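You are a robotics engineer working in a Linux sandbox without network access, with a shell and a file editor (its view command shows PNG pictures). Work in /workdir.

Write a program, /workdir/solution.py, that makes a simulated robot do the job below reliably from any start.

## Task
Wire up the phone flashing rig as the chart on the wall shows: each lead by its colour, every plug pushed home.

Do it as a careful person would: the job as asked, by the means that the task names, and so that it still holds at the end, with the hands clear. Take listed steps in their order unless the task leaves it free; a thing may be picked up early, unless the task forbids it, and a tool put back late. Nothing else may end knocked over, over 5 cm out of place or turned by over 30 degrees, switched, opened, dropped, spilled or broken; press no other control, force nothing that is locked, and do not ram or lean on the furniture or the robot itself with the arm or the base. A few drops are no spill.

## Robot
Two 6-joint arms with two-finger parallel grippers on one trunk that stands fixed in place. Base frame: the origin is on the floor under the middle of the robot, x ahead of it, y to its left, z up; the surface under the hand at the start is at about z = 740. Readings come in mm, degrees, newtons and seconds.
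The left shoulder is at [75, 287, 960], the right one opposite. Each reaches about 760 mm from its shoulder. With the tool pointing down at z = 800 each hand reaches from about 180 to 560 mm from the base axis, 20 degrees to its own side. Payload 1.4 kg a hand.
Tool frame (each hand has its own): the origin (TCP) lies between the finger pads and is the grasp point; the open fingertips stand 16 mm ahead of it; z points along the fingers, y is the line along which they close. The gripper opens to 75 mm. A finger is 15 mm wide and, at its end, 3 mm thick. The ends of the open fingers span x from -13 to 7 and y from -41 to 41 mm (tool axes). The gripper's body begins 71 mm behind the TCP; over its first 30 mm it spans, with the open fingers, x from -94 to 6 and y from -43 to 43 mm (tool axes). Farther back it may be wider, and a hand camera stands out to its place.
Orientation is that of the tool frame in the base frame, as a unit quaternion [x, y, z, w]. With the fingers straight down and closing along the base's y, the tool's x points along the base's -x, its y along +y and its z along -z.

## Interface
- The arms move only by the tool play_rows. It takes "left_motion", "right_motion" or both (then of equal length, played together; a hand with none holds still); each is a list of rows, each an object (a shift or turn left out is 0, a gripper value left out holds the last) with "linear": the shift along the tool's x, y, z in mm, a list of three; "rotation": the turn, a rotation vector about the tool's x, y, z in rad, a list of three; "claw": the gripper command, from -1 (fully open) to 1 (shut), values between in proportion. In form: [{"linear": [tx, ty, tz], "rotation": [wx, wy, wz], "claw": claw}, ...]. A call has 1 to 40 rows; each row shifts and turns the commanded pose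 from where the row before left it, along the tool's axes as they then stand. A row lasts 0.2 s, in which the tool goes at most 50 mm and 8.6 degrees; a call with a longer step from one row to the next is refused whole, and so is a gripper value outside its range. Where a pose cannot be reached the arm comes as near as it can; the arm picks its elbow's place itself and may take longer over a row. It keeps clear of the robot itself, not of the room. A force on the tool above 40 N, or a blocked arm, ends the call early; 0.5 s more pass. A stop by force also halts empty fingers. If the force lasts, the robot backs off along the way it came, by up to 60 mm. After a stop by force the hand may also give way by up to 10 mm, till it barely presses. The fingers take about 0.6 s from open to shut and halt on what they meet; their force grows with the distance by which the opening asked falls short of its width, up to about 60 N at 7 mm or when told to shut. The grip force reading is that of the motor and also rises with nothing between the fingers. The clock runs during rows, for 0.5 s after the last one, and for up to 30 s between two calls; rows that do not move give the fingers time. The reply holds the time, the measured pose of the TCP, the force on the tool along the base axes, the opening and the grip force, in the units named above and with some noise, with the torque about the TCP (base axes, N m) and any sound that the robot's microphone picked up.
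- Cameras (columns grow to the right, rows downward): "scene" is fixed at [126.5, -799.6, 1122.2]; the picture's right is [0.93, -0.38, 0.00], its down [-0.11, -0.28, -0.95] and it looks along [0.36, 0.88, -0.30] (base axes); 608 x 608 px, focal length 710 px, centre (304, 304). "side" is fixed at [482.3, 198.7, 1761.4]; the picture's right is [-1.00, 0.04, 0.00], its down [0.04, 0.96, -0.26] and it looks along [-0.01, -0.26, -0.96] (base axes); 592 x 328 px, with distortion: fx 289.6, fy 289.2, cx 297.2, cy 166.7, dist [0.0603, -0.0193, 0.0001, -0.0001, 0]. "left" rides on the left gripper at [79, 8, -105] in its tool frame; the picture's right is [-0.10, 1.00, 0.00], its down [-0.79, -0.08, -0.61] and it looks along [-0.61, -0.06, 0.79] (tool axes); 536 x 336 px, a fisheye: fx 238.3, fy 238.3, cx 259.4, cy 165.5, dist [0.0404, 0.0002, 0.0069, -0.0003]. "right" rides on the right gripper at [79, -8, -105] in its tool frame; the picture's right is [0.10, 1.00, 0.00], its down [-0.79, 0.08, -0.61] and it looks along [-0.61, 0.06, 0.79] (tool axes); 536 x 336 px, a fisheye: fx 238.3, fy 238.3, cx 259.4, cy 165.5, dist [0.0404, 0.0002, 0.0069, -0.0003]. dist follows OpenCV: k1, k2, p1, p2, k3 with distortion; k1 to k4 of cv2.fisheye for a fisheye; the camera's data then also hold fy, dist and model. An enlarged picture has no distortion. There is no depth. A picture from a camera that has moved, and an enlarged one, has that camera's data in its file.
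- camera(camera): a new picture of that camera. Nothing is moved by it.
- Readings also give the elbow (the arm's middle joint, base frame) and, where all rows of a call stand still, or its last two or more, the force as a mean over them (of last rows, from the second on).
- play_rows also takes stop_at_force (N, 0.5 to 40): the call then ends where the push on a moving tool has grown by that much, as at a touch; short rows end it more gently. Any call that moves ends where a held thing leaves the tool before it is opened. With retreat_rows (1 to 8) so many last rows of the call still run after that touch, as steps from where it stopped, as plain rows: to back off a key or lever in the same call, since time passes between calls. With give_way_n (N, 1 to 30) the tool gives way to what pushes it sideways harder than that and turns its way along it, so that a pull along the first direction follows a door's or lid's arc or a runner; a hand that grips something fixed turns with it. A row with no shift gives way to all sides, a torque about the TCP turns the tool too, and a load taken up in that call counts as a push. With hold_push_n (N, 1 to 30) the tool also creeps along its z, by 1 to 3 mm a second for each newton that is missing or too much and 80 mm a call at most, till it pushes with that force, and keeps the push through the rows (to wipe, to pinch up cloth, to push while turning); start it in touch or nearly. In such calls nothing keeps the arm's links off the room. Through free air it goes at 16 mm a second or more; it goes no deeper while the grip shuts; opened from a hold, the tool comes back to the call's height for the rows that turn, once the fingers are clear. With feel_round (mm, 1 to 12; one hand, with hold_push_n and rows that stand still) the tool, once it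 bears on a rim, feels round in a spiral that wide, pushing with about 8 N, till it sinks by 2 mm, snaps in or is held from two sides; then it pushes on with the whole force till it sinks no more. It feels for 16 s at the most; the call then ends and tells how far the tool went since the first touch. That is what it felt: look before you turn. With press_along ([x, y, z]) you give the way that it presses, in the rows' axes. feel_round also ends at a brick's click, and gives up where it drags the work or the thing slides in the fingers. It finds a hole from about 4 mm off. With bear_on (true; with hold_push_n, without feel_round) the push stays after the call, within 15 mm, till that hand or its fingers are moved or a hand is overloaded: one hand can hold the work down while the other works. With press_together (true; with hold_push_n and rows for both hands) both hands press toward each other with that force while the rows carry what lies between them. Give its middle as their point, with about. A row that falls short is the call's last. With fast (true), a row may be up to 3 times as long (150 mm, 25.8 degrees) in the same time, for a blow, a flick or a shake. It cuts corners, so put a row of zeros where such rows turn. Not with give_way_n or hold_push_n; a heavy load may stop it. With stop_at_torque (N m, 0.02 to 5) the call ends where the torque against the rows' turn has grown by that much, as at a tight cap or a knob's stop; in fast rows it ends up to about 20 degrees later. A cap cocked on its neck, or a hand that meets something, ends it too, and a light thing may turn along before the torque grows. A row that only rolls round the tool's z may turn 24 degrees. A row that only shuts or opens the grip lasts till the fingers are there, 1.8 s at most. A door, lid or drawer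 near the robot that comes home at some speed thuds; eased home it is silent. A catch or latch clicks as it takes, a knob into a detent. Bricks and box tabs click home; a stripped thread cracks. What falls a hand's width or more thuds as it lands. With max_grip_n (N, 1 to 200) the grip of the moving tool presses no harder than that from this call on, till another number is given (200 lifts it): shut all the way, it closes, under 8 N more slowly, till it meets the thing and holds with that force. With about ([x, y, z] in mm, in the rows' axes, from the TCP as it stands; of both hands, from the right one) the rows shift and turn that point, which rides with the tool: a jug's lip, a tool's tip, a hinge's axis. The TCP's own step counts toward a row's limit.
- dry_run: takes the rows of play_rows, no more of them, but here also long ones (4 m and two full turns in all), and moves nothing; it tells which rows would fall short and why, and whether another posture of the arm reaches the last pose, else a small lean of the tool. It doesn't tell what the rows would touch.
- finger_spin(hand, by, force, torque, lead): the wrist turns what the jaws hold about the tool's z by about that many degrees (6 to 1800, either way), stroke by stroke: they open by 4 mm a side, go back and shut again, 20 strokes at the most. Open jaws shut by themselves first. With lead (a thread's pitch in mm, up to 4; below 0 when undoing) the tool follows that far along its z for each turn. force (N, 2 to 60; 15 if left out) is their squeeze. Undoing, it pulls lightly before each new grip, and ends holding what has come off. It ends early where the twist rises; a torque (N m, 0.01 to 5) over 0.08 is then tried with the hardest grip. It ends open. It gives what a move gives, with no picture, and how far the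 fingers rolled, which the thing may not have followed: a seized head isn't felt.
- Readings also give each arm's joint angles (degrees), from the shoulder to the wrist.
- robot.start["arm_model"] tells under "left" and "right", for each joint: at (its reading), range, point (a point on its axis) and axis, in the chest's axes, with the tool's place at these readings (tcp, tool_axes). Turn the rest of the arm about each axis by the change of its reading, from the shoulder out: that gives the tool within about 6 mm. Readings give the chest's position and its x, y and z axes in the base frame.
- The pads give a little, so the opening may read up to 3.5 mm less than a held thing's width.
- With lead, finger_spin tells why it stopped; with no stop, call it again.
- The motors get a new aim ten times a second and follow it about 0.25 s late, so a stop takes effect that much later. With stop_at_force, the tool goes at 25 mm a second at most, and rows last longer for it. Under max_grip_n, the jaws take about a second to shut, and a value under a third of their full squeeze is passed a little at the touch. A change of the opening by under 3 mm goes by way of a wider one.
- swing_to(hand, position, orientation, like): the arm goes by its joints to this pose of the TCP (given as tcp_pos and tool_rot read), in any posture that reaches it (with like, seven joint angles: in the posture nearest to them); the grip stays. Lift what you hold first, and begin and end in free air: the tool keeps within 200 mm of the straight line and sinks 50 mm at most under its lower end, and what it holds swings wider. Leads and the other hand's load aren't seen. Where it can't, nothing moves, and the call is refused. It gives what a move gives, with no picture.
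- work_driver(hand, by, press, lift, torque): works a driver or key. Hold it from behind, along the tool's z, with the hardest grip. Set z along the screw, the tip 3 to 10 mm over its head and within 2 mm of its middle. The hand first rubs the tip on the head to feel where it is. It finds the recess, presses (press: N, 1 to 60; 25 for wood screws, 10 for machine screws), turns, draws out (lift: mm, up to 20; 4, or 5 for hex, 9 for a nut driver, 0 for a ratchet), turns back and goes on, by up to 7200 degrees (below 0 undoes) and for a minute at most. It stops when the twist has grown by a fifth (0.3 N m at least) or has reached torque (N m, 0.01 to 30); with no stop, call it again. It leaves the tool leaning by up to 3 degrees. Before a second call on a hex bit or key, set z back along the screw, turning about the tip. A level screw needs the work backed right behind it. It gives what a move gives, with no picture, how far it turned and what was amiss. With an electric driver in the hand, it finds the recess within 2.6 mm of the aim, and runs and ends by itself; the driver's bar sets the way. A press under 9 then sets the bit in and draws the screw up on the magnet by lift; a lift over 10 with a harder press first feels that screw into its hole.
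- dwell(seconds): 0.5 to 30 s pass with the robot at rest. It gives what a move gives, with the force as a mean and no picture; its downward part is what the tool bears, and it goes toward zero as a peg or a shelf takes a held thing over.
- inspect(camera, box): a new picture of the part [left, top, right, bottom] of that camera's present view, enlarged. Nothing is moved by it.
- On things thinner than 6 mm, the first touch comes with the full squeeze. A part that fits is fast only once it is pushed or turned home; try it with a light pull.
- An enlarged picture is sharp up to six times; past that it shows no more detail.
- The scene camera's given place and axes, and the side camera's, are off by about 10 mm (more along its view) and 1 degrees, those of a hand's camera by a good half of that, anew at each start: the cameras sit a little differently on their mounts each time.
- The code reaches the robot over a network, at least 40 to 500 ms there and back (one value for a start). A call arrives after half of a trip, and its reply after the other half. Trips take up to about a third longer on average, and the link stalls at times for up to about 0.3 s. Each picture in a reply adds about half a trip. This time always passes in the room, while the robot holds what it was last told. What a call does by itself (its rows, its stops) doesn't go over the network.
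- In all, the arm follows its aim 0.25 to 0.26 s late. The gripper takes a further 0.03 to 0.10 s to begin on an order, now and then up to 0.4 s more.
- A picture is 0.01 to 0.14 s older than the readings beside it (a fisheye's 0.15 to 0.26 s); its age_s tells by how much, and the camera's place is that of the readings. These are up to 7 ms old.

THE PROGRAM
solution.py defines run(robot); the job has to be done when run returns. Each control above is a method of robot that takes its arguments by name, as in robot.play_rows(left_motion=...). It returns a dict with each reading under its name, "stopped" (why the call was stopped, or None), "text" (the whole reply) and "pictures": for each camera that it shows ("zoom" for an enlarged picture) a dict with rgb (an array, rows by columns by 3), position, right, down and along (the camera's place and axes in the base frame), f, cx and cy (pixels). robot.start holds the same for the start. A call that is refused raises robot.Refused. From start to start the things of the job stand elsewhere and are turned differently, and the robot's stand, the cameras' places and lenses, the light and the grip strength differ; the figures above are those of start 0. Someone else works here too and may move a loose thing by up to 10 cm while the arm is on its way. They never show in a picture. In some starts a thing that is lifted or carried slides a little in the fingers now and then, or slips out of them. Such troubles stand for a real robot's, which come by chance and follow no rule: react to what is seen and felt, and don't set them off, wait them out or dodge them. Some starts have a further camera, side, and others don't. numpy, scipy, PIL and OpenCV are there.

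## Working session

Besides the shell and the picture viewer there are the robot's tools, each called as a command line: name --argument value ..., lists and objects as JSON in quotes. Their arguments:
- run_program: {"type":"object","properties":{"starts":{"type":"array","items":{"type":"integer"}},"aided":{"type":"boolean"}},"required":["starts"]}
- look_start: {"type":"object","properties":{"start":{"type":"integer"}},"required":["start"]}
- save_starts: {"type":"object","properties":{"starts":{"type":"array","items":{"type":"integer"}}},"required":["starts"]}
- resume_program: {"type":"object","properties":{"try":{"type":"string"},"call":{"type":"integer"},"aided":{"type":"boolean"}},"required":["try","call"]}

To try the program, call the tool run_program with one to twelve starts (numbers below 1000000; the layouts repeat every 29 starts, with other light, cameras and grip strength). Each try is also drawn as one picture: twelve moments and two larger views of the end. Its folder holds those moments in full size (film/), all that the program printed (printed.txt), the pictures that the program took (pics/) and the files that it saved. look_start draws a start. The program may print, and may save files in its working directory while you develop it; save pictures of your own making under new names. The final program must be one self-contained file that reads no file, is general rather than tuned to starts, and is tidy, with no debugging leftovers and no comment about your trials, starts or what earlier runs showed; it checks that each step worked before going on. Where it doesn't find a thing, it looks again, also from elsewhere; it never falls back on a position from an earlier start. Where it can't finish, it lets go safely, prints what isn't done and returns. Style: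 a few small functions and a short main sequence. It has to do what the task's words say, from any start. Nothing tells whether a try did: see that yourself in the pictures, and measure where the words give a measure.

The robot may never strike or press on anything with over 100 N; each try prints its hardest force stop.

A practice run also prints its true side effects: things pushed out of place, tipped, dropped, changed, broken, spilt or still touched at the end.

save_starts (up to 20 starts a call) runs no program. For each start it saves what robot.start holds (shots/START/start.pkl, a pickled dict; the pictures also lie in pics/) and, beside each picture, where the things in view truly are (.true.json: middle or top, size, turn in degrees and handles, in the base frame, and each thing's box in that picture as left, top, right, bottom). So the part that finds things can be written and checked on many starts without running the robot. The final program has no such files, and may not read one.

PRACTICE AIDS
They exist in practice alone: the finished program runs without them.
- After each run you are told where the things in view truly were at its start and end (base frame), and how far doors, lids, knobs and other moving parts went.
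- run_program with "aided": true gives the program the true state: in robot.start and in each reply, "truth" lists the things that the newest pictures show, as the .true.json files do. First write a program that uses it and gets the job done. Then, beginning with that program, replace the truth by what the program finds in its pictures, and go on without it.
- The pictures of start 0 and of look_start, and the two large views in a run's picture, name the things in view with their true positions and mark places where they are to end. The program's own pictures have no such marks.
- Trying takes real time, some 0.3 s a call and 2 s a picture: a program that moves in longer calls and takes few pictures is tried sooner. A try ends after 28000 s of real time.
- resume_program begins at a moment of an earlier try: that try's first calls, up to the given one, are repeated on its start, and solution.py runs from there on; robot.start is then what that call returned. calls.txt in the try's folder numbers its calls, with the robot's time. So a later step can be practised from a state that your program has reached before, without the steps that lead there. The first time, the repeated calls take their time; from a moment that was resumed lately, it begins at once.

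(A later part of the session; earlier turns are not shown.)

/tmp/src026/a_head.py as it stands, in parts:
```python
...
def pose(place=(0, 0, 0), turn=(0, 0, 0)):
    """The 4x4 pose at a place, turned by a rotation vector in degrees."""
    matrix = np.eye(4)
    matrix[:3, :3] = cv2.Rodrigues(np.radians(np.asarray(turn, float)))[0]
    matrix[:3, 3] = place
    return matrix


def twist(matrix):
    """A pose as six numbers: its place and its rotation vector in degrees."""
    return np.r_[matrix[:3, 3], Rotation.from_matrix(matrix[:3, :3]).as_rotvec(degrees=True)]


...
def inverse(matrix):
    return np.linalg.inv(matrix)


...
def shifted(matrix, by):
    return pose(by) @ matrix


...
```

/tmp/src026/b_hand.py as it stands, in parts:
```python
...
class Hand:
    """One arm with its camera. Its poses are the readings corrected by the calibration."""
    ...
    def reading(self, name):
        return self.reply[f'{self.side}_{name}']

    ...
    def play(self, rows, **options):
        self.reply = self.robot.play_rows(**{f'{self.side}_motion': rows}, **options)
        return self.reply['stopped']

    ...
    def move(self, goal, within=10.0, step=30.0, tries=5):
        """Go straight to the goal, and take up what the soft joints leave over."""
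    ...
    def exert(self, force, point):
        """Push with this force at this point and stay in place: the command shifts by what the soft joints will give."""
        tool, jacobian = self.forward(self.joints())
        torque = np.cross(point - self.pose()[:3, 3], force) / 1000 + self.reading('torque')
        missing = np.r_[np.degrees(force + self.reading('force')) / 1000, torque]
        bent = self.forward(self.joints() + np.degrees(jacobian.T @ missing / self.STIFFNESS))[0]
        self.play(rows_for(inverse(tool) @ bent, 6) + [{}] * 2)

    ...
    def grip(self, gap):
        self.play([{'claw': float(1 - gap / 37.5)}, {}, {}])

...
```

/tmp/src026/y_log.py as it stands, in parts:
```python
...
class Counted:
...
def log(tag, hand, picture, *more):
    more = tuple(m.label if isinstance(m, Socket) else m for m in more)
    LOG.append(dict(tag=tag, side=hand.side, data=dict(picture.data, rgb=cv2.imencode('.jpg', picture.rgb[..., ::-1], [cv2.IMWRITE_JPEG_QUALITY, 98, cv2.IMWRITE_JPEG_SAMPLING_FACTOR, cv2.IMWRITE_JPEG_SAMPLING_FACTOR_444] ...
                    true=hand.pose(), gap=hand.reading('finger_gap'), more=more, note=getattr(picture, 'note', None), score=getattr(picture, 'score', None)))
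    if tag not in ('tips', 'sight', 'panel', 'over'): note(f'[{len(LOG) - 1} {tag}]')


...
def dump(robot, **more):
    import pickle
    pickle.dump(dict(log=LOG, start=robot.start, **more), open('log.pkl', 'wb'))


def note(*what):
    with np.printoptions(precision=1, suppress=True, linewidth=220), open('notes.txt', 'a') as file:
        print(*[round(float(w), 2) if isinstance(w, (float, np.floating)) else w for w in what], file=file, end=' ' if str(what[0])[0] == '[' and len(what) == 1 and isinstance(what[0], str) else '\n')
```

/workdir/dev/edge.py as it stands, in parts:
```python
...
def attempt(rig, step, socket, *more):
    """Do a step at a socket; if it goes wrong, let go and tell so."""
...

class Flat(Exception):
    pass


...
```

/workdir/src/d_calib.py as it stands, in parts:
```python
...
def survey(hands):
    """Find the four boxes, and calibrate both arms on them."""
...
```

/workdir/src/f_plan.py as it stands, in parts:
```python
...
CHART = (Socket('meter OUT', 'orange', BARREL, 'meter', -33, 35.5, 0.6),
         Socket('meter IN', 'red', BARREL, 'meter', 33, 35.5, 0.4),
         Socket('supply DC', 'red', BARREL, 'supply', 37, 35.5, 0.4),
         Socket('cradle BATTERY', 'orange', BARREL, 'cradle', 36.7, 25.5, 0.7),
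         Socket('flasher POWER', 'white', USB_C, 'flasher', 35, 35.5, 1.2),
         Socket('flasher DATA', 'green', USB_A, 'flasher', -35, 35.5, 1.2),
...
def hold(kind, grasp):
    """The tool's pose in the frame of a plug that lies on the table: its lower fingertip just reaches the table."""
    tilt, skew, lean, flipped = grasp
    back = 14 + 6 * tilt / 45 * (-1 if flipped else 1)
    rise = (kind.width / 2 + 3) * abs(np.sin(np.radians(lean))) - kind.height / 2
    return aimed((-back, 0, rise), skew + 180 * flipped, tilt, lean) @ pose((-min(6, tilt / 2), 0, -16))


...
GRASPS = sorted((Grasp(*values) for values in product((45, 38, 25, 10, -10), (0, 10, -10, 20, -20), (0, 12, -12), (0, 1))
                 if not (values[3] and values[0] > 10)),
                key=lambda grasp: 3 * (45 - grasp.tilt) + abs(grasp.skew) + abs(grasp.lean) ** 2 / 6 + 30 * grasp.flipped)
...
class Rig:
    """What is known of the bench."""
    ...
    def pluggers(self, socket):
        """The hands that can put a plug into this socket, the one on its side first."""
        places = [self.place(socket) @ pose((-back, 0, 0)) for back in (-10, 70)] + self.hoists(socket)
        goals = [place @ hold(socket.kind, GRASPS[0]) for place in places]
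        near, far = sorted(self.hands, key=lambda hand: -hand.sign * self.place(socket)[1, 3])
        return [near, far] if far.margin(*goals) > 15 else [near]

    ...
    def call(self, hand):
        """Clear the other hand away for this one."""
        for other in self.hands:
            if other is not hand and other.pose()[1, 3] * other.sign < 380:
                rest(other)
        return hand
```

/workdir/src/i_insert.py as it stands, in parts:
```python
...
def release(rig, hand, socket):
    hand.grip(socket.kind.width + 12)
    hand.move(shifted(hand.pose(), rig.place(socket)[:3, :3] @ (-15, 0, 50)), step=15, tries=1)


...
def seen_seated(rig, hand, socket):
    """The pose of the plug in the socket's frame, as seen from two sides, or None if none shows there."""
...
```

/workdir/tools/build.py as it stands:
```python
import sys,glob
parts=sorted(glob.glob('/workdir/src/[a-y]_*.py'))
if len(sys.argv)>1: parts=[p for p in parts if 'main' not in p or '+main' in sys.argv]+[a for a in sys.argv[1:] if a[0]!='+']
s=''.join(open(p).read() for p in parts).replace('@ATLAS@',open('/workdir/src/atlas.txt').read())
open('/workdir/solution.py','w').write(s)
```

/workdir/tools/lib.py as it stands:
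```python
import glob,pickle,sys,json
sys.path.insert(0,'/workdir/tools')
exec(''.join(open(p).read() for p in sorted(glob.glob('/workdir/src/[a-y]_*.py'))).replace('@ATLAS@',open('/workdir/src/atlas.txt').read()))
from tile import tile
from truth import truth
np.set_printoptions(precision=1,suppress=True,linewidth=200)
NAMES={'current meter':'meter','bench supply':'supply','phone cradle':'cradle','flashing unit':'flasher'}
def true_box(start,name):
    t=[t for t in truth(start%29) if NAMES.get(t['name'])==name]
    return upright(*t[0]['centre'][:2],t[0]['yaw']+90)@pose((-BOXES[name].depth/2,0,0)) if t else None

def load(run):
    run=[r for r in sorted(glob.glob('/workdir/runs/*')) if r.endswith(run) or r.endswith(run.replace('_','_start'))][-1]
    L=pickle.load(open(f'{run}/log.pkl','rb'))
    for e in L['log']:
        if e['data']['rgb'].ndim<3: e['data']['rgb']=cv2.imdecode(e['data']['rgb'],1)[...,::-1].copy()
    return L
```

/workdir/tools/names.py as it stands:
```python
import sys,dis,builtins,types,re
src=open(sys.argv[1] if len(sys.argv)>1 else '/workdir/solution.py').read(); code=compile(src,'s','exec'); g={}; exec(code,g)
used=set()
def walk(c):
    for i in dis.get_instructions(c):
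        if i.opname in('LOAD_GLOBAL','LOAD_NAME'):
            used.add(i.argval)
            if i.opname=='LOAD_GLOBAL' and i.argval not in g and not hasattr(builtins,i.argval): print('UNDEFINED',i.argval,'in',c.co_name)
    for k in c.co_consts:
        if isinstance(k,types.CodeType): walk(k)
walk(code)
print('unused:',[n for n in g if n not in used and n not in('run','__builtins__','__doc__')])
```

```bash
cd /workdir && python3 - <<'E'
s=open('dev/edge.py').read()
a=s.index("class Flat")
s=s[:a]+'''
def proud_of(rig, hand, socket):
    plug = seen_seated(rig, hand, socket)
    return None if plug is None else -plug[0, 3] - socket.gap


def take(rig, hand, socket, proud):
    goal = rig.place(socket) @ pose((-proud - socket.gap, 0, 0)) @ hold(socket.kind, GRASPS[0])
    hand.grip(socket.kind.width + 14)
    hand.move(shifted(goal, (0, 0, 25)), 2)
    hand.move(shifted(goal, (0, 0, 8)), tries=1)
    hand.move(goal, 1.5, tries=3)
    hand.grip(0)


def run(robot):
    robot = Counted(robot)
    robot.limit = 800
    hands = Hand(robot, 'left'), Hand(robot, 'right')
    try:
        rig = Rig(hands, survey(hands))
        socket = (CHART[0], CHART[4], CHART[5])[round(robot.start['left_tcp_pos'][1] * 10) % 3]
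        attempt(rig, connect, socket, 0)
        hand = rig.call(rig.pluggers(socket)[0])
        proud = proud_of(rig, hand, socket)
        note('EXP first', socket.label, proud)
        force = 3
        while True:
            box = rig.boxes[socket.box]
            take(rig, hand, socket, proud)
            place, start = rig.place(socket), hand.pose()
            hand.exert(-force * place[:3, 0], place[:3, 3])
            heard, read, moved = hand.reply.get('heard'), hand.reading('force'), (hand.pose() - start)[:3, 3]
            release(rig, hand, socket)
            proud = proud_of(rig, hand, socket)
            note('EXP pull', force, heard, read, moved, 'proud', proud, 'box', twist(inverse(box) @ rig.boxes[socket.box])[[0, 1, 5]])
            force += 1.5
            if proud is None:
                del rig.filled[socket]
                attempt(rig, connect, socket, 0)
                proud, force = proud_of(rig, hand, socket), 3
                note('EXP again', proud)
            elif proud > 1:
                box = rig.boxes[socket.box]
                take(rig, hand, socket, proud)
                place = rig.place(socket)
                way = place[:3, 0] @ hand.pose()[:3, :3]
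                stop = hand.play([{}] * 8, hold_push_n=12, press_along=way.tolist())
                heard, read = hand.reply.get('heard'), hand.reading('force')
                release(rig, hand, socket)
                proud = proud_of(rig, hand, socket)
                note('EXP push', heard, stop, read, 'proud', proud, 'box', twist(inverse(box) @ rig.boxes[socket.box])[[0, 1, 5]])
                force = max(3, force - 3)
    except (Trouble, TimeoutError, robot.Refused, TypeError) as trouble:
        print(trouble)
    finally:
        dump(robot, cal=[(h.mount, h.offsets) for h in hands])
'''
open('dev/latch.py','w').write(s)
E
python3 tools/build.py dev/latch.py && python3 tools/names.py; python3 - <<'E'
import sys,glob,pickle
for d in sorted(glob.glob('/workdir/runs/030_*')):
    L=pickle.load(open(d+'/log.pkl','rb')); print(d[-3:], round(L['start']['left_tcp_pos'][1]*10)%3, end='; ')
E
grep -h "^press\|HEARD" runs/02[0-9]_*/notes.txt | grep -c pop; grep -l pop runs/*/notes.txt | head -20
```

```text
unused: ['checkpoint', 'restore']
100 0; 101 2; 102 1; 103 0; 104 0; 105 2; 106 1; 107 2; 108 2; 109 1; 110 0; 111 2; 3
runs/021_start4/notes.txt
runs/028_start36/notes.txt
runs/028_start42/notes.txt
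```

run_program --starts '[100,110,102,106,101,107]'

```text
start 100: the program ran to its end; ended at 804 s after 553 calls; force stops 1, the hardest at 40 N; side effects: fl orange lead a is still touched; picture: runs/031_start100/film.png
truly, at the start (base frame, mm): red lead middle [437.0, 159.0, 742.0]; red plug middle [428.0, 405.0, 745.0], turned 2.0 degrees; red plug middle [443.0, -88.0, 745.0], turned -178.0 degrees; orange lead middle [335.0, 177.0, 743.0]; orange plug middle [389.0, 418.0, 745.0], turned -12.0 degrees; orange plug middle [286.0, -64.0, 745.0], turned 168.0 degrees; white lead middle [422.0, 88.0, 742.0]; white plug middle [419.0, 335.0, 745.0], turned -1.0 degrees; white plug middle [426.0, -157.0, 744.0], turned -179.0 degrees; green lead middle [310.0, 106.0, 742.0]; green plug middle [323.0, 351.0, 744.0], turned -3.0 degrees; green plug middle [297.0, -140.0, 745.0], turned 177.0 degrees; bench supply middle [536.0, 183.0, 795.0], turned -93.0 degrees; current meter middle [569.0, 355.0, 788.0], turned -90.0 degrees; phone cradle middle [550.0, 19.0, 776.0], turned -82.0 degrees; flashing unit middle [554.0, -148.0, 783.0], turned -84.0 degrees
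truly, at the end (base frame, mm): red lead middle [421.0, 158.0, 742.0]; red plug middle [409.0, 403.0, 746.0], turned -6.0 degrees; red plug middle [443.0, -87.0, 746.0], turned -179.0 degrees; orange lead middle [336.0, 177.0, 750.0]; orange plug middle [480.0, 327.0, 777.0], turned -93.0 degrees; orange plug middle [286.0, -58.0, 746.0], turned 173.0 degrees; white lead middle [412.0, 88.0, 742.0]; white plug middle [382.0, 333.0, 745.0], turned 2.0 degrees; white plug middle [426.0, -157.0, 744.0], turned -179.0 degrees; green lead middle [310.0, 106.0, 742.0]; green plug middle [323.0, 351.0, 744.0], turned -3.0 degrees; green plug middle [297.0, -140.0, 745.0], turned 177.0 degrees; current meter middle [559.0, 353.0, 788.0], turned -94.0 degrees; bench supply middle [536.0, 183.0, 795.0], turned -93.0 degrees; phone cradle middle [550.0, 19.0, 776.0], turned -82.0 degrees; flashing unit middle [554.0, -148.0, 783.0], turned -84.0 degrees
dev time limit

start 110: the program ran to its end; ended at 800 s after 627 calls; force stops 0; side effects: none; picture: runs/031_start110/film.png
truly, at the start (base frame, mm): red lead middle [417.0, 14.0, 742.0]; red plug middle [395.0, 259.0, 745.0], turned 6.0 degrees; red plug middle [438.0, -232.0, 745.0], turned -175.0 degrees; orange lead middle [327.0, -18.0, 743.0]; orange plug middle [342.0, 228.0, 745.0], turned -3.0 degrees; orange plug middle [303.0, -264.0, 746.0], turned 170.0 degrees; white lead middle [402.0, -95.0, 742.0]; white plug middle [392.0, 152.0, 745.0], turned 2.0 degrees; white plug middle [410.0, -340.0, 744.0], turned -178.0 degrees; green lead middle [313.0, -195.0, 742.0]; green plug middle [293.0, 49.0, 744.0], turned 5.0 degrees; green plug middle [332.0, -441.0, 745.0], turned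 -175.0 degrees; phone cradle middle [555.0, -186.0, 776.0], turned -92.0 degrees; flashing unit middle [551.0, -360.0, 783.0], turned -90.0 degrees; bench supply middle [559.0, -15.0, 795.0], turned -90.0 degrees; current meter middle [561.0, 148.0, 788.0], turned -92.0 degrees
truly, at the end (base frame, mm): red lead middle [411.0, 20.0, 742.0]; red plug middle [391.0, 266.0, 746.0], turned -3.0 degrees; red plug middle [437.0, -225.0, 746.0], turned -175.0 degrees; orange lead middle [323.0, 11.0, 753.0]; orange plug middle [473.0, 125.0, 776.0], turned -96.0 degrees; orange plug middle [305.0, -217.0, 746.0], turned -176.0 degrees; white lead middle [400.0, -95.0, 742.0]; white plug middle [376.0, 150.0, 745.0], turned 9.0 degrees; white plug middle [410.0, -340.0, 744.0], turned -178.0 degrees; green lead middle [311.0, -195.0, 742.0]; green plug middle [293.0, 49.0, 744.0], turned 4.0 degrees; green plug middle [332.0, -441.0, 745.0], turned -176.0 degrees; current meter middle [553.0, 148.0, 787.0], turned -97.0 degrees; bench supply middle [559.0, -15.0, 795.0], turned -90.0 degrees; flashing unit middle [551.0, -360.0, 783.0], turned -90.0 degrees; phone cradle middle [555.0, -186.0, 776.0], turned -92.0 degrees
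dev time limit

start 102: the program ran to its end; ended at 802 s after 583 calls; force stops 1, the hardest at 40 N; side effects: fl white lead b is still touched; picture: runs/031_start102/film.png
truly, at the start (base frame, mm): red lead middle [452.0, 119.0, 742.0]; red plug middle [465.0, 366.0, 745.0], turned -4.0 degrees; red plug middle [462.0, -126.0, 745.0], turned -169.0 degrees; orange lead middle [370.0, 51.0, 742.0]; orange plug middle [381.0, 297.0, 745.0], turned -2.0 degrees; orange plug middle [363.0, -196.0, 745.0], turned 178.0 degrees; white lead middle [427.0, -33.0, 742.0]; white plug middle [423.0, 214.0, 745.0], turned 1.0 degrees; white plug middle [430.0, -278.0, 744.0], turned -179.0 degrees; green lead middle [298.0, -1.0, 742.0]; green plug middle [315.0, 244.0, 744.0], turned -4.0 degrees; green plug middle [282.0, -247.0, 745.0], turned 176.0 degrees; bench supply middle [550.0, 86.0, 795.0], turned -87.0 degrees; phone cradle middle [549.0, -95.0, 776.0], turned -97.0 degrees; flashing unit middle [539.0, -256.0, 783.0], turned -91.0 degrees; current meter middle [568.0, 245.0, 788.0], turned -88.0 degrees
truly, at the end (base frame, mm): red lead middle [452.0, 119.0, 742.0]; red plug middle [465.0, 366.0, 745.0], turned -4.0 degrees; red plug middle [462.0, -126.0, 745.0], turned -169.0 degrees; orange lead middle [370.0, 51.0, 742.0]; orange plug middle [380.0, 297.0, 746.0], turned -2.0 degrees; orange plug middle [362.0, -196.0, 746.0], turned 178.0 degrees; white lead middle [304.0, -179.0, 752.0]; white plug middle [379.0, -21.0, 746.0], turned -28.0 degrees; white plug middle [443.0, -228.0, 776.0], turned -85.0 degrees; green lead middle [298.0, -1.0, 742.0]; green plug middle [315.0, 244.0, 744.0], turned -4.0 degrees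; green plug middle [282.0, -247.0, 745.0], turned 176.0 degrees; flashing unit middle [523.0, -254.0, 783.0], turned -84.0 degrees; phone cradle middle [549.0, -95.0, 776.0], turned -97.0 degrees; current meter middle [568.0, 245.0, 788.0], turned -88.0 degrees; bench supply middle [550.0, 86.0, 795.0], turned -87.0 degrees
dev time limit

start 106: the program ran to its end; ended at 800 s after 500 calls; force stops 0; side effects: none; picture: runs/031_start106/film.png
truly, at the start (base frame, mm): red lead middle [429.0, 150.0, 743.0]; red plug middle [428.0, 394.0, 745.0], turned -7.0 degrees; red plug middle [438.0, -95.0, 745.0], turned 177.0 degrees; orange lead middle [380.0, 123.0, 742.0]; orange plug middle [397.0, 369.0, 745.0], turned -4.0 degrees; orange plug middle [365.0, -124.0, 745.0], turned 176.0 degrees; white lead middle [434.0, 70.0, 742.0]; white plug middle [477.0, 312.0, 745.0], turned -17.0 degrees; white plug middle [420.0, -173.0, 744.0], turned 177.0 degrees; green lead middle [346.0, 52.0, 742.0]; green plug middle [362.0, 297.0, 744.0], turned -4.0 degrees; green plug middle [329.0, -194.0, 745.0], turned 176.0 degrees; bench supply middle [539.0, 83.0, 795.0], turned -88.0 degrees; phone cradle middle [554.0, -96.0, 776.0], turned -87.0 degrees; flashing unit middle [547.0, -260.0, 783.0], turned -85.0 degrees; current meter middle [569.0, 255.0, 788.0], turned -90.0 degrees
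truly, at the end (base frame, mm): red lead middle [386.0, 41.0, 750.0]; red plug middle [403.0, 283.0, 746.0], turned 167.0 degrees; red plug middle [446.0, -190.0, 746.0], turned 31.0 degrees; orange lead middle [379.0, 123.0, 742.0]; orange plug middle [397.0, 369.0, 746.0], turned -4.0 degrees; orange plug middle [365.0, -124.0, 745.0], turned 176.0 degrees; white lead middle [315.0, -163.0, 754.0]; white plug middle [372.0, 21.0, 750.0], turned -22.0 degrees; white plug middle [453.0, -239.0, 776.0], turned -81.0 degrees; green lead middle [346.0, 52.0, 742.0]; green plug middle [362.0, 297.0, 744.0], turned -4.0 degrees; green plug middle [329.0, -194.0, 745.0], turned 176.0 degrees; flashing unit middle [535.0, -259.0, 783.0], turned -80.0 degrees; phone cradle middle [554.0, -96.0, 776.0], turned -87.0 degrees; current meter middle [569.0, 255.0, 788.0], turned -90.0 degrees; bench supply middle [539.0, 83.0, 795.0], turned -88.0 degrees
dev time limit

start 101: the program ran to its end; ended at 801 s after 578 calls; force stops 1, the hardest at 40 N; side effects: none; picture: runs/031_start101/film.png
truly, at the start (base frame, mm): red lead middle [430.0, 216.0, 742.0]; red plug middle [426.0, 462.0, 745.0], turned 1.0 degrees; red plug middle [434.0, -31.0, 745.0], turned -179.0 degrees; orange lead middle [332.0, 129.0, 743.0]; orange plug middle [365.0, 373.0, 745.0], turned 0.0 degrees; orange plug middle [297.0, -114.0, 745.0], turned 175.0 degrees; white lead middle [370.0, 125.0, 742.0]; white plug middle [307.0, 363.0, 745.0], turned 13.0 degrees; white plug middle [431.0, -112.0, 744.0], turned -165.0 degrees; green lead middle [360.0, -42.0, 743.0]; green plug middle [304.0, 197.0, 744.0], turned 7.0 degrees; green plug middle [417.0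, -281.0, 745.0], turned -169.0 degrees; flashing unit middle [563.0, -152.0, 783.0], turned -92.0 degrees; bench supply middle [547.0, 191.0, 795.0], turned -92.0 degrees; current meter middle [544.0, 347.0, 788.0], turned -83.0 degrees; phone cradle middle [559.0, 8.0, 776.0], turned -91.0 degrees
truly, at the end (base frame, mm): red lead middle [430.0, 216.0, 742.0]; red plug middle [426.0, 462.0, 745.0], turned 1.0 degrees; red plug middle [434.0, -31.0, 745.0], turned -179.0 degrees; orange lead middle [333.0, 129.0, 743.0]; orange plug middle [364.0, 373.0, 746.0], turned 0.0 degrees; orange plug middle [296.0, -114.0, 746.0], turned 175.0 degrees; white lead middle [370.0, 125.0, 742.0]; white plug middle [307.0, 363.0, 745.0], turned 13.0 degrees; white plug middle [431.0, -112.0, 744.0], turned -165.0 degrees; green lead middle [291.0, -194.0, 751.0]; green plug middle [284.0, -70.0, 747.0], turned -46.0 degrees; green plug middle [483.0, -182.0, 777.0], turned -93.0 degrees; flashing unit middle [560.0, -153.0, 782.0], turned -93.0 degrees; phone cradle middle [559.0, 8.0, 776.0], turned -91.0 degrees; current meter middle [544.0, 347.0, 788.0], turned -83.0 degrees; bench supply middle [547.0, 191.0, 795.0], turned -92.0 degrees
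dev time limit

start 107: the program ran to its end; ended at 800 s after 598 calls; force stops 1, the hardest at 40 N; side effects: fl green lead b is still touched; picture: runs/031_start107/film.png
truly, at the start (base frame, mm): red lead middle [431.0, 80.0, 742.0]; red plug middle [436.0, 326.0, 745.0], turned -1.0 degrees; red plug middle [435.0, -167.0, 745.0], turned -175.0 degrees; orange lead middle [352.0, -12.0, 742.0]; orange plug middle [405.0, 228.0, 745.0], turned -13.0 degrees; orange plug middle [304.0, -255.0, 745.0], turned 168.0 degrees; white lead middle [422.0, -105.0, 743.0]; white plug middle [414.0, 141.0, 747.0], turned -3.0 degrees; white plug middle [448.0, -348.0, 744.0], turned -173.0 degrees; green lead middle [258.0, -25.0, 742.0]; green plug middle [276.0, 219.0, 744.0], turned -4.0 degrees; green plug middle [239.0, -271.0, 745.0], turned 176.0 degrees; phone cradle middle [559.0, -140.0, 776.0], turned -90.0 degrees; bench supply middle [545.0, 48.0, 795.0], turned -84.0 degrees; flashing unit middle [541.0, -310.0, 783.0], turned -88.0 degrees; current meter middle [555.0, 208.0, 788.0], turned -83.0 degrees
truly, at the end (base frame, mm): red lead middle [431.0, 80.0, 742.0]; red plug middle [436.0, 326.0, 745.0], turned -1.0 degrees; red plug middle [435.0, -167.0, 745.0], turned -175.0 degrees; orange lead middle [352.0, -12.0, 742.0]; orange plug middle [405.0, 228.0, 745.0], turned -13.0 degrees; orange plug middle [304.0, -255.0, 746.0], turned 168.0 degrees; white lead middle [422.0, -105.0, 743.0]; white plug middle [414.0, 141.0, 747.0], turned -3.0 degrees; white plug middle [448.0, -348.0, 744.0], turned -173.0 degrees; green lead middle [287.0, -347.0, 763.0]; green plug middle [270.0, -188.0, 747.0], turned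 -74.0 degrees; green plug middle [463.0, -345.0, 776.0], turned -90.0 degrees; flashing unit middle [539.0, -310.0, 783.0], turned -89.0 degrees; phone cradle middle [559.0, -140.0, 776.0], turned -90.0 degrees; current meter middle [555.0, 208.0, 788.0], turned -83.0 degrees; bench supply middle [545.0, 48.0, 795.0], turned -84.0 degrees
dev time limit
```

```bash
cd /workdir && for s in 100 110 102 106 101 107; do echo "#### $s"; grep -E "EXP|HEARD|TROUBLE|STOP" runs/031_start$s/notes.txt | sed -E 's/\[[0-9]+ [a-z]+\] //g; s/EXP //; s/  +/ /g; s/stopped in row.*hand\): //' | cut -c1-110 | head -30; done
```

```text
#### 100
first meter OUT -0.02
pull 3 None [0.4, 1.0, 0.6] [-0.3 -0.7 -0.4] proud 0.09 box [-0. -0.8 -0.2]
pull 4.5 None [4.0, -0.7, 1.3] [-0.8 1.5 -0.5] proud 0.08 box [ 0.1 0. -0. ]
pull 6.0 None [2.0, 0.1, 1.3] [-1.1 2. -1. ] proud 0.17 box [ 0. -0.5 -0.1]
pull 7.5 None [5.8, 0.4, 1.3] [-2.2 1.6 -2. ] proud 0.22 box [0.1 1.1 0. ]
pull 9.0 None [7.6, 0.3, 1.3] [-3.5 0.7 -2.6] proud 0.21 box [-0.2 -0. 0.1]
pull 10.5 None [6.8, -0.2, 2.3] [-4.5 2.6 -2.9] proud 1.2 box [ 0.2 0.3 -0. ]
push None None [-14.6, -0.8, 12.3] proud 0.1 box [-0.2 -0.2 0. ]
pull 9.0 None [6.1, 0.6, 1.2] [-3.1 0.2 -2.6] proud 0.33 box [-0. -0. -0.1]
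pull 10.5 None [6.2, 0.3, 3.1] [-3.6 1.5 -2.8] proud 0.24 box [-0.2 -1.1 -0.2]
STOP 328 the force on the tool passed its limit at 40 N (the readings are from after the 
pull 12.0 None [7.0, -0.1, 1.8] [-3.9 2.5 -2.9] proud 0.62 box [0.1 1.3 0.2]
STOP 350 the arm was blocked; the commanded pose is now the measured one
pull 13.5 None [0.4, -0.4, 1.3] [-6. 1.7 0.6] proud 2.46 box [-3.3 0.7 -1.5]
push None None [-13.7, -0.5, 10.7] proud -0.03 box [ 0. -0.2 -0. ]
pull 12.0 None [7.9, -0.3, 1.1] [-6.3 2.3 -3. ] proud 0.89 box [-1.4 0.8 -0.5]
STOP 418 the arm was blocked; the commanded pose is now the measured one
pull 13.5 None [1.0, 0.1, -0.1] [-3.1 1.4 0.2] proud 2.23 box [-1.2 0.4 -0.5]
push None None [-14.4, 0.0, 11.6] proud -0.06 box [-0.3 -0.7 -0.2]
STOP 463 the arm was blocked; the commanded pose is now the measured one
pull 12.0 None [1.5, -0.4, -0.2] [-1.3 1.3 0.1] proud 0.59 box [-0.4 0.7 -0.2]
STOP 484 the arm was blocked; the commanded pose is now the measured one
pull 13.5 None [0.6, 0.1, 0.8] [-1.3 2.1 0.2] proud 1.25 box [-0.1 0.8 -0.2]
push None None [-14.0, 0.4, 11.1] proud 0.16 box [-0.5 -0.4 0.1]
STOP 530 the arm was blocked; the commanded pose is now the measured one
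pull 12.0 None [1.1, -0.6, 0.0] [-1.4 1.5 0.3] proud 0.71 box [-0.1 -0. -0.3]
STOP 553 the arm was blocked; the commanded pose is now the measured one
#### 110
first meter OUT 0.2
pull 3 None [3.9, -0.7, 1.5] [-1.6 -1. -0.7] proud 0.43 box [0.5 0.2 0.1]
pull 4.5 None [4.7, -1.0, 0.3] [-1.1 -0.2 -0.7] proud 0.47 box [-0.3 -0.2 -0.1]
pull 6.0 None [4.0, 0.1, 0.8] [-1.1 -1. -0.5] proud 0.46 box [-0.1 0.6 0.2]
pull 7.5 None [5.7, 0.5, 1.8] [-2.6 -1.8 -1.3] proud 0.42 box [ 0.1 -0.7 -0.2]
pull 9.0 None [7.1, -0.9, 0.6] [-2.9 -0.9 -1.7] proud 0.46 box [-0.1 0.3 0. ]
pull 10.5 None [8.0, 0.2, 1.2] [-4.6 -1.4 -2.2] proud 0.69 box [-0.3 0.1 0. ]
pull 12.0 None [8.8, -1.0, 3.3] [-6.3 -0.3 -2.5] proud 2.18 box [ 0.1 0.2 -0.4]
push None None [-12.5, 1.9, 9.9] proud 0.18 box [-0.2 0. 0. ]
pull 10.5 None [7.6, -0.8, 1.4] [-3.4 -0.1 -2.1] proud 0.49 box [-0.2 -0.3 0.1]
pull 12.0 None [8.8, -1.4, 2.1] [-5.8 0.4 -2.4] proud 1.28 box [-0.7 0.9 -0.6]
push None None [-12.4, 2.2, 8.9] proud 0.1 box [-0.2 0.1 0.1]
pull 10.5 None [6.4, -0.2, 1.6] [-4.6 -0.6 -2.4] proud 0.67 box [ 0.3 -0.3 -0.1]
pull 12.0 None [9.1, -2.0, 2.5] [-8. 1.7 -2.4] proud 2.44 box [-1.6 0.9 -0.9]
push None None [-12.5, 1.6, 9.5] proud 0.19 box [-0. -0.1 0.1]
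pull 10.5 None [8.3, -1.9, 0.7] [-4.6 -0.9 -1.8] proud 0.61 box [-1.1 -0.4 -0.4]
pull 12.0 None [8.7, -0.4, 2.0] [-5.3 0.6 -2.6] proud 1.13 box [ 0.3 1.1 -0.2]
push None None [-15.7, 3.7, 12.0] proud 0.03 box [-0.4 0.1 -0. ]
pull 10.5 None [8.1, -0.8, 1.7] [-3.7 -0.8 -2.4] proud 0.29 box [0.2 0.1 0. ]
STOP 532 the arm was blocked; the commanded pose is now the measured one
pull 12.0 None [1.7, 0.9, 0.6] [-1.4 0.2 0. ] proud 0.92 box [ 0.1 -0.2 -0.3]
STOP 555 the arm was blocked; the commanded pose is now the measured one
pull 13.5 None [2.3, -0.6, 0.0] [-4.3 0.5 -0. ] proud 3.13 box [-1.9 0.8 -0.9]
push None None [-12.5, 2.3, 10.1] proud 0.07 box [-0.1 0.6 0.1]
pull 12.0 None [9.0, 0.1, 0.6] [-5.2 -0.1 -2.2] proud 0.99 box [-0.6 0.5 -0.3]
STOP 623 the arm was blocked; the commanded pose is now the measured one
#### 102
first flasher POWER 0.09
pull 3 None [2.3, 0.2, 1.8] [-1. 1.5 -0.7] proud 0.18 box [0.1 0.3 0.1]
pull 4.5 None [4.7, 0.9, 0.2] [-1.7 1.8 -0.6] proud 0.13 box [ 0.2 -0.2 0. ]
pull 6.0 None [5.3, 0.4, 0.5] [-1.5 1.8 -0.9] proud 0.22 box [-0.3 -0.1 -0.1]
pull 7.5 None [8.0, 0.7, -0.4] [-3.2 2.4 -1.7] proud 0.2 box [0.1 0. 0.1]
pull 9.0 None [5.6, 0.1, 0.6] [-3.2 1.3 -1.4] proud 0.19 box [-0. -0.7 -0.2]
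pull 10.5 None [7.8, 1.3, 2.2] [-5.6 1.6 -3. ] proud 1.22 box [-0.4 0.4 0.4]
push None None [-14.7, -1.6, 12.1] proud -0.01 box [ 0.2 0.1 -0. ]
pull 9.0 None [6.7, -0.3, -0.1] [-2.9 1.4 -1.8] proud 0.04 box [0.2 0.4 0.1]
pull 10.5 None [7.2, -1.1, 3.1] [-4.3 2.2 -2.6] proud 0.2 box [-0.5 -2.1 -0.2]
pull 12.0 None [9.4, -0.8, 1.9] [-4.8 3. -2.7] proud 0.55 box [-0.1 1.8 0.3]
STOP 345 the arm was blocked; the commanded pose is now the measured one
pull 13.5 None [2.0, -0.4, 1.0] [-5. 0.7 0.4] proud 1.63 box [-2.8 -1.1 1.2]
push None None [-13.5, -1.3, 12.7] proud -0.03 box [-0.1 0.4 -0.1]
STOP 390 the arm was blocked; the commanded pose is now the measured one
pull 12.0 None [0.7, -0.2, 0.9] [-2.6 0.1 0.1] proud 0.31 box [-1.1 -1.2 0.7]
STOP 412 the arm was blocked; the commanded pose is now the measured one
pull 13.5 None [1.9, -0.7, 0.3] [-4. 0. 0.3] proud 1.6 box [-2.4 0.2 1. ]
push None None [-14.1, -3.0, 13.1] proud -0.04 box [ 0.1 -0.7 -0.1]
STOP 456 the force on the tool passed its limit at 40 N (the readings are from after the
pull 12.0 None [9.2, 0.7, 2.3] [-8.2 1. -4. ] proud 0.48 box [-1.3 -0.3 0.6]
STOP 476 the arm was blocked; the commanded pose is now the measured one
pull 13.5 None [1.4, -0.3, -0.4] [-4.7 0.3 0. ] proud 1.14 box [-2.7 -0.4 1.3]
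push None None [-14.6, -2.8, 13.5] proud -0.12 box [ 0.2 -0. -0. ]
pull 12.0 None [8.2, 0.3, 2.5] [-4.6 1.8 -2.4] proud 0.37 box [-0.3 -0.1 0. ]
STOP 540 the arm was blocked; the commanded pose is now the measured one
pull 13.5 None [2.0, -0.1, -0.1] [-4.2 0.9 0.3] proud 1.26 box [-2.4 -0.6 1. ]
push None None [-14.0, -1.8, 11.6] proud 0.03 box [ 0.3 0.1 -0. ]
STOP 583 the arm was blocked; the commanded pose is now the measured one
#### 106
first flasher POWER 0.14
pull 3 None [2.2, 0.1, 1.8] [-0.6 0.8 -0.6] proud 0.35 box [ 0.2 0. -0. ]
pull 4.5 None [0.8, 0.3, 2.4] [-0.7 -0.6 -0.6] proud 0.34 box [ 0.8 -0.9 -0. ]
pull 6.0 None [3.2, -0.1, 1.9] [-1.6 1.8 -1. ] proud 0.26 box [-0.9 0.7 0.1]
pull 7.5 None [8.0, 2.2, 1.1] [-2.7 -0.9 -2.2] proud 0.49 box [ 0.3 -0. -0. ]
pull 9.0 None [6.4, 0.1, 2.6] [-3.5 0.9 -2.6] proud 0.58 box [-0.1 0.5 0.1]
pull 10.5 None [6.0, 0.8, 0.8] [-4. 0.8 -2.6] proud 1.11 box [ 0. -2. -0.2]
push None None [-13.9, -1.6, 11.6] proud -0.07 box [0.2 1.4 0.2]
pull 9.0 None [7.5, 0.4, 0.6] [-3.6 2.2 -2.1] proud 0.17 box [-0.9 0.1 0.2]
pull 10.5 None [7.4, 1.6, 1.1] [-3.5 0.8 -2.6] proud 0.12 box [-0.1 0.1 0.1]
STOP 340 the arm was blocked; the commanded pose is now the measured one
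pull 12.0 None [0.6, -0.7, -0.1] [-2.7 0.6 0.2] proud 0.76 box [-1.5 -1.7 0.4]
STOP 361 the arm was blocked; the commanded pose is now the measured one
pull 13.5 None [0.0, -0.7, 1.1] [-3.4 0. 0.3] proud 1.73 box [-2. 0.5 1. ]
push None None [-12.8, -2.2, 12.7] proud -0.07 box [-0.3 -1.9 -0.2]
STOP 405 the arm was blocked; the commanded pose is now the measured one
pull 12.0 None [0.2, -0.1, 0.7] [-4.9 -0.7 0.3] proud 0.71 box [-3. 0.8 1.6]
STOP 427 the arm was blocked; the commanded pose is now the measured one
pull 13.5 None [1.9, -0.6, 0.1] [-3.7 -1.1 0.7] proud 1.56 box [-2.4 -0.4 1. ]
push None None [-14.1, -3.0, 13.7] proud -0.07 box [ 0.4 -0.1 -0. ]
STOP 471 the arm was blocked; the commanded pose is now the measured one
pull 12.0 None [1.3, -0.2, -0.1] [-1.7 0.2 0.2] proud 0.25 box [-1.6 -0.2 0.3]
STOP 494 the arm was blocked; the commanded pose is now the measured one
#### 101
first flasher DATA -0.04
pull 3 None [3.0, 0.8, -0.2] [-0.8 1.3 -0.5] proud -0.14 box [ 0.3 -0.1 -0.1]
pull 4.5 None [3.7, 0.5, -0.4] [-1.7 1.6 -1. ] proud -0.11 box [-0.1 -0.1 -0. ]
pull 6.0 None [5.3, -0.1, 0.4] [-1.4 1.8 -0.9] proud -0.13 box [0.1 0.1 0.1]
pull 7.5 None [6.3, 0.6, 0.7] [-2.9 2.4 -1.9] proud -0.12 box [ 0.1 -0.8 -0.1]
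pull 9.0 None [6.8, -0.5, 1.3] [-4. 2.4 -2.4] proud -0.04 box [0.2 0.3 0.1]
pull 10.5 None [6.9, -0.2, 2.4] [-4.6 2.2 -2.8] proud 0.57 box [-0.2 0.8 0. ]
pull 12.0 None [8.7, -0.5, 1.5] [-5.5 3.5 -2.6] proud 1.72 box [-0.1 0.1 0. ]
push None None [-12.4, -1.1, 10.3] proud -0.09 box [-0. -0.6 0.1]
pull 10.5 None [8.2, -1.0, 1.1] [-5.6 2.7 -2.7] proud 0.35 box [-0.3 -0. -0.6]
pull 12.0 None [9.0, -0.4, 1.7] [-5.7 3.3 -2.5] proud 1.24 box [-0.8 0.7 0. ]
push None None [-12.1, -1.3, 12.4] proud -0.09 box [0.3 0.2 0. ]
pull 10.5 None [7.3, -0.7, 1.7] [-4.3 3.2 -2.6] proud -0.01 box [-0.2 -0.2 -0. ]
pull 12.0 None [9.0, -0.7, 1.5] [-6.5 2.6 -2.9] proud 1.85 box [-0.2 0.2 -0.1]
push None None [-13.4, -1.0, 12.6] proud -0.06 box [ 0.1 -1. -0.2]
pull 10.5 None [9.4, -0.5, 0.6] [-4.2 2.8 -2.7] proud 0.11 box [-0. 0.9 0.1]
pull 12.0 None [8.6, -1.1, 1.4] [-4.5 3.3 -2.5] proud 0.56 box [-0.3 0.1 -0.1]
STOP 510 the force on the tool passed its limit at 40 N (the readings are from after the
pull 13.5 None [8.4, -1.6, 3.7] [-7.2 3.9 -3. ] proud 1.68 box [-1. -0. -0.7]
push None None [-12.8, -0.8, 11.2] proud -0.14 box [-0.1 -0.2 0.1]
pull 12.0 None [8.0, -1.0, 1.3] [-5.2 3.4 -2.2] proud 0.63 box [-0.7 0.4 0. ]
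#### 107
first flasher DATA -0.03
pull 3 None [2.1, -0.7, -0.4] [-0.9 0.5 -0.4] proud 0.07 box [-0.3 -0.1 0.1]
pull 4.5 None [4.5, -0.2, 0.6] [-1.2 -0.8 -0.2] proud 0.02 box [ 0.2 0.2 -0.1]
pull 6.0 None [2.8, 1.6, 1.9] [-1.5 -1.2 -0.7] proud 0.15 box [-0.8 -0.9 -0.2]
pull 7.5 None [8.2, -0.1, 1.6] [-3.5 -0.8 -1.6] proud 0.17 box [ 0.1 -0.2 -0.1]
pull 9.0 None [7.6, -0.1, 0.0] [-3.4 0.2 -1.8] proud 0.11 box [0.8 1.1 0.2]
pull 10.5 None [8.2, -0.5, 1.9] [-3.7 -0.2 -1.7] proud 0.27 box [-0.2 -0.4 -0.1]
STOP 266 the arm was blocked; the commanded pose is now the measured one
pull 12.0 None [1.5, 0.6, -1.0] [-0.4 -0.1 -0. ] proud 0.57 box [0.1 0.7 0.1]
STOP 288 the arm was blocked; the commanded pose is now the measured one
pull 13.5 None [1.7, 0.0, 0.6] [-2.9 -0.9 -0. ] proud 2.31 box [-0.6 0. -0.3]
push None None [-15.3, 0.5, 13.7] proud -0.1 box [ 0.4 -0.6 -0. ]
STOP 331 the arm was blocked; the commanded pose is now the measured one
pull 12.0 None [1.0, 0.8, 0.5] [-3.2 -0.1 0.1] proud 2.57 box [-0.5 0.8 -0.2]
push None None [-13.8, 0.3, 12.5] proud -0.06 box [-0.1 0.2 0.1]
STOP 373 the arm was blocked; the commanded pose is now the measured one
pull 10.5 None [0.6, 0.6, 0.8] [-0.2 -0.1 0.1] proud 0.18 box [-0.1 -0.6 0. ]
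STOP 395 the arm was blocked; the commanded pose is now the measured one
pull 12.0 None [1.4, 0.4, -0.2] [-1.8 -1.4 0.1] proud 1.98 box [-0.4 -0. -0.1]
push None None [-14.5, 0.9, 13.7] proud -0.06 box [0.6 0.3 0. ]
STOP 439 the arm was blocked; the commanded pose is now the measured one
pull 10.5 None [1.1, -0.3, -0.1] [-2. -0.1 0.4] proud 1.67 box [-0.5 0.1 -0.3]
push None None [-14.3, 0.2, 12.6] proud -0.02 box [0.3 0.2 0.2]
pull 9.0 None [7.6, -2.0, -0.3] [-3.8 -0.4 -1.4] proud 0.34 box [-0.4 -0.3 -0.1]
pull 10.5 None [7.4, 0.1, 2.5] [-4.6 -0.2 -2.2] proud 1.03 box [ 0.2 -0. -0. ]
push None None [-13.0, 0.0, 11.5] proud -0.05 box [ 0. 0.3 -0.1]
pull 9.0 None [6.3, 0.4, 1.1] [-2.6 -0.3 -1.5] proud -0.06 box [-0.2 0. 0. ]
STOP 578 the force on the tool passed its limit at 40 N (the readings are from after the
pull 10.5 None [8.1, -1.4, 2.3] [-4.2 0.7 -2.1] proud 0.27 box [0.3 0. 0. ]
STOP 598 the arm was blocked; the commanded pose is now the measured one
```

```bash
cd /workdir && for b in 023 024 025 026 030; do python3 tools/story.py $b; done > /tmp/stories.txt; grep -oE "(F|SANK) (ent\([^)]*\) )?(refound )?(None:[0-9./]+ )?(reseat )?(s[0-9]+|s |F|SANK|\||!)" /tmp/stories.txt | sed -E 's/True,//; s/False,/no,/' | sort | uniq -c | sort -k2 | awk '{$1=$1};1' | column -c 200; python3 - <<'E'
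import glob,re,numpy as np,collections
first=collections.defaultdict(list); after=[]
for d in glob.glob('/workdir/runs/02[56]_*')+glob.glob('/workdir/runs/030_*'):
    fresh=False
    try: lines=open(d+'/notes.txt').read().splitlines()
    except: continue
    for l in lines:
        if '===== check' in l: fresh=True; prev=None
        elif '=====' in l: fresh=None
        m=re.search(r'seat (\w+ \w+) \[.* proud (\S+)',l)
        if m and fresh: first[m[1]].append(float(m[2])); fresh=False; prev=float(m[2])
        elif m and fresh is False: after.append((prev,float(m[2]))); prev=float(m[2])
for k,v in first.items(): print(k.ljust(15),len(v),np.percentile(v,[0,10,25,50,75,90,100]).round(2))
print(after)
E
```

```text
flasher DATA    26 [-0.36 -0.32 -0.19 -0.08  0.02  0.13  5.19]
flasher POWER   26 [-0.05 -0.    0.02  0.06  0.17  0.56  1.65]
cradle PHONE    22 [-0.31 -0.05  0.06  0.24  0.52  0.86  1.12]
cradle BATTERY  26 [-0.17  0.05  0.27  0.46  0.64  0.88  1.19]
supply USB      26 [-0.14  0.02  0.24  0.6   1.04  1.27  1.4 ]
supply DC       26 [-0.13 -0.08  0.08  0.16  0.25  0.42  0.79]
meter OUT       26 [-0.1   0.    0.06  0.08  0.22  0.48  1.55]
meter IN        26 [-0.14  0.02  0.14  0.24  0.42  0.69  1.04]
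[(5.19, 0.52), (1.38, 0.42), (1.04, 1.19), (1.12, 0.23), (1.06, 0.62), (1.4, 0.32), (1.55, 1.59), (1.59, 1.43), (1.12, 0.16), (1.29, 0.31), (1.65, 1.9), (1.9, 1.53), (1.06, 0.42), (1.04, 0.33), (1.2, -0.24), (1.26, -0.06), (1.19, 0.38)]Traceback (most recent call last):
  File "/workdir/tools/story.py", line 11, in <module>
    elif '=====' in l: chk=None; out.append('| '+l.split(' t=')[0].split()[-1]+'@'+l.split(' t=')[1].split('.')[0])
                                                                                   ~~~~~~~~~~~~~~^^^
IndexError: list index out of range
bash: column: command not found
```

```bash
cd /workdir && tr '|' '\n' < /tmp/stories.txt | grep -E " (F|SANK)" | sed -E 's/True,//g; s/False,/no,/g; s/@[0-9]+//; s/=>.*//' | cut -c1-150; python3 - <<'E'
import glob,re,numpy as np,collections
rows=collections.defaultdict(list)
for d in glob.glob('/workdir/runs/030_*'):
    lines=open(d+'/notes.txt').read().splitlines(); sock=None; last={}
    for i,l in enumerate(lines):
        if '=====' in l and 'check' not in l: sock=l.split('===== ')[1].split(' t=')[0]
        if l.startswith('felt') and 'snap' in l: last[sock]=(l.split('None')[0][5:28],l[-22:],lines[i+1][6:70])
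        m=re.search(r'seat (\w+ \w+) \[.* proud (\S+)',l)
        if m and m[1] in last: rows[m[1]].append((float(m[2]),*last.pop(m[1])))
for k in ('supply USB','cradle BATTERY'):
    print(k)
    for r in sorted(rows[k]): print('  ',*r)
E
```

```text
 USB SANK s16 
 DATA F ent(0.99,-1.1,-14.93) s 
 PHONE p F ent(4.95,1.87,-12.02) F ent(3.89,-2.59,-13.44) !plug would not go in 
 PHONE p F ent(6.01,4.42,-9.96) s 
 USB SANK s10 
 USB F ent(7.46,3.29,-12.38) F ent(5.63,1.01,-7.98) !plug would not go in 
 USB relayL F ent(7.94,5.29,-1.2) F ent(6.22,3.74,-2.57) !plug would not go in 
 USB p F ent(-3.64,-0.56,-15.86) F ent(4.59,0.19,-2.7) None:1.76/0.66 reseat None:2.27/0.88 reseat s16 
 PHONE relayL relayL p SANK s20 
 USB SANK s16 
 BATTERY p F ent(13.08,2.09,-0.35) refound None:3.93/0.89 reseat s16 
 USB SANK s20 
 IN F ent(-11.5,-3.2,-13.2) s 
 PHONE p SANK s24 
 BATTERY F ent(-0.23,21.14,-16.74) s 
 DATA F ent(-11.12,2.06,-20.93) s 
 OUT F SANK None:4.67/0.91 reseat s16 
 BATTERY F ent(0.47,1.95,-7.64) s 
 OUT p SANK None:1.55/0.82 reseat s12 
 DATA p F ent(-3.05,-4.87,-5.91) SANK refound None:3.94/0.91 reseat refound None:1.84/0.46 reseat None:5.08/0.86 
 USB p F ent(5.44,0.14,-5.26) SANK s24 
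 PHONE F ent(2.77,-3.97,-14.74) F ent(1.9,2.13,-8.28) F ent(-6.08,-8.16,-15.96) F ent(-7.06,-5.25,-13.06) !plug would not go in 
 BATTERY F ent(3.98,0.69,-6.83) s 
 POWER SANK s24 
 USB SANK s16 
 USB SANK s10 
 BATTERY F ent(19.46,0.21,-0.84) None:3.58/0.88 reseat s16 
 USB F ent(-5.6,-4.79,-14.39) s 
 OUT F ent(2.46,1.22,-0.53) None:3.29/0.89 reseat s20 
 DC SANK refound None:2.3/0.9 reseat s12 None:0.74/0.9 
 DATA relayB p SANK refound None:-1.2/0 
 USB SANK s16 
 DATA relayB p THUD SANK ent(-7.39,-1.18,-7.21) s 
 USB F ent(-4.48,-2.91,-4.04) F ent(0.25,-9.66,-7.41) F F ent(1.37,0.16,1.36) !plug would not go in 
 OUT SANK ent(5.41,0.76,7.01) s 
 PHONE p F ent(-0.44,-2.56,-11.75) s 
 DATA SANK ent(8.37,0.15,3.32) refound None:2.92/0.87 reseat s16 
 USB p F ent(0.18,-0.86,-4.14) s 
 BATTERY p F ent(-3.59,5.92,-6.71) s 
 USB p SANK ent(7.52,-0.51,1.76) s16 
 USB SANK ent(6.39,0.42,0.58) s16 
 BATTERY p F ent(15.63,1.57,-2.83) None:1.75/0.88 reseat s12 
supply USB
   -0.14 [0.8, 0.1, -1.1] snap i uch: [6.9, 0.7, 1.4]'] [-0.7  1.1  0.8  3.   0.8 -1.7] [0.8, 0.1, -1.1] [0.04, 0.01, -0
   0.0 [0.5, -0.4, -0.8] snap  ch: [6.8, -0.4, 2.1]'] [ 0.8  0.1  1.3 -2.8  2.2  2.8] [0.5, -0.4, -0.8] [0.04, 0.02, -
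   0.23 [-0.2, -0.1, -0.6] snap uch: [6.8, 1.0, 1.2]'] [ 0.3 -0.   0.6  2.9  0.9 -2.3] [-0.2, -0.1, -0.6] [0.02, 0.05, 
   0.26 [-0.6, 0.4, -1.1] snap  ch: [6.8, -0.9, 2.4]'] [-0.4 -0.6  0.9 -2.6  2.5  3.3] [-0.6, 0.4, -1.1] [-0.03, -0.02,
   0.81 [4.0, 6.8, 0.5] snap  i ch: [6.9, -1.5, 4.0]'] [-0.6  0.7  1.3 -4.6  6.6  5.4] [4.0, 6.8, 0.5] [0.1, -0.08, -0.
   1.06 [0.9, 3.6, 1.0] snap  i uch: [6.2, 0.1, 2.8]'] [-1.1  1.2  1.6 -6.5  4.6  2.7] [0.9, 3.6, 1.0] [0.11, -0.14, 0.
   1.2 [0.7, 2.1, -1.3] snap   ch: [6.5, -0.9, 2.4]'] [ 5.2  0.2 -2.  -3.8  5.   4.6] [0.7, 2.1, -1.3] [0.0, -0.04, 0.
   1.26 [0.0, 1.5, 0.2] snap  i ch: [6.0, -1.7, 4.1]'] [-7.7 -0.   1.1 -2.7  4.1  3.7] [0.0, 1.5, 0.2] [-0.01, 0.04, -0
   1.29 [0.6, -0.9, -0.8] snap  uch: [6.4, 0.8, 2.6]'] [-3.1  0.7  1.1  3.9  2.6 -2.5] [0.6, -0.9, -0.8] [0.02, 0.05, 0
   1.4 [0.5, 1.6, -0.7] snap   ch: [5.9, -0.4, 2.3]'] [ 6.3  1.  -3.3 -1.8  4.8  3.6] [0.5, 1.6, -0.7] [0.03, 0.03, 0.
cradle BATTERY
   -0.08 [0.8, -1.2, 0.4] snap i ch: [6.9, -0.3, 0.8]'] [ 3.6 -0.4 -0.1  4.6  1.7 -2.1] [0.8, -1.2, 0.4] [0.02, 0.08, 0.
   0.28 [-0.3, -1.7, -0.3] snap uch: [7.2, 0.5, 2.0]'] [ 1.5  1.1 -0.2  3.3  2.7 -3.4] [-0.3, -1.7, -0.3] [0.01, -0.02,
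   0.28 [0.5, -1.0, -0.3] snap  uch: [7.3, 1.1, 2.1]'] [ 1.4  0.4  0.1  3.2  3.4 -3.4] [0.5, -1.0, -0.3] [0.03, -0.05, 
   0.37 [0.9, 0.1, -1.0] snap i ch: [7.2, -0.1, 1.8]'] [ 0.7  0.3  0.3  2.7  1.6 -1.7] [0.9, 0.1, -1.0] [0.04, 0.03, 0.
   0.44 [0.7, 0.3, -2.8] snap   ch: [7.2, -0.6, 2.1]'] [-3.8 -2.2  0.8 -3.7  2.   1. ] [0.7, 0.3, -2.8] [-0.11, 0.18, -
   0.44 [0.8, -2.0, -0.1] snap  ch: [7.3, -0.1, 1.7]'] [ 2.9  1.1 -0.6  5.1  2.8 -2.3] [0.8, -2.0, -0.1] [0.05, 0.0, 0.
   0.45 [1.4, -2.1, -0.9] snap  uch: [7.4, 0.3, 2.1]'] [ 2.4  0.4  0.8  5.4  3.8 -2.4] [1.4, -2.1, -0.9] [0.07, 0.01, 0
   0.55 [-0.3, -0.5, -0.3] snap ch: [7.2, -0.2, 1.7]'] [ 2.3  0.6  0.3  4.9  3.3 -2.7] [-0.3, -0.5, -0.3] [0.06, 0.0, 0
   0.58 [0.9, -1.2, -1.0] snap  uch: [7.1, 1.0, 1.5]'] [ 5.   1.3 -1.1  3.8  2.8 -2.6] [0.9, -1.2, -1.0] [0.01, 0.06, 0
   0.97 [0.8, -0.2, -0.7] snap  ch: [7.2, -0.7, 1.7]'] [ 1.4  0.6  1.   3.7  2.  -2. ] [0.8, -0.2, -0.7] [0.02, 0.03, -
   1.19 [0.5, -0.6, 0.3] snap i uch: [7.5, 0.2, 2.6]'] [ 3.4  0.2 -2.6  5.5  4.7 -4.6] [0.5, -0.6, 0.3] [0.05, 0.06, 0.
```

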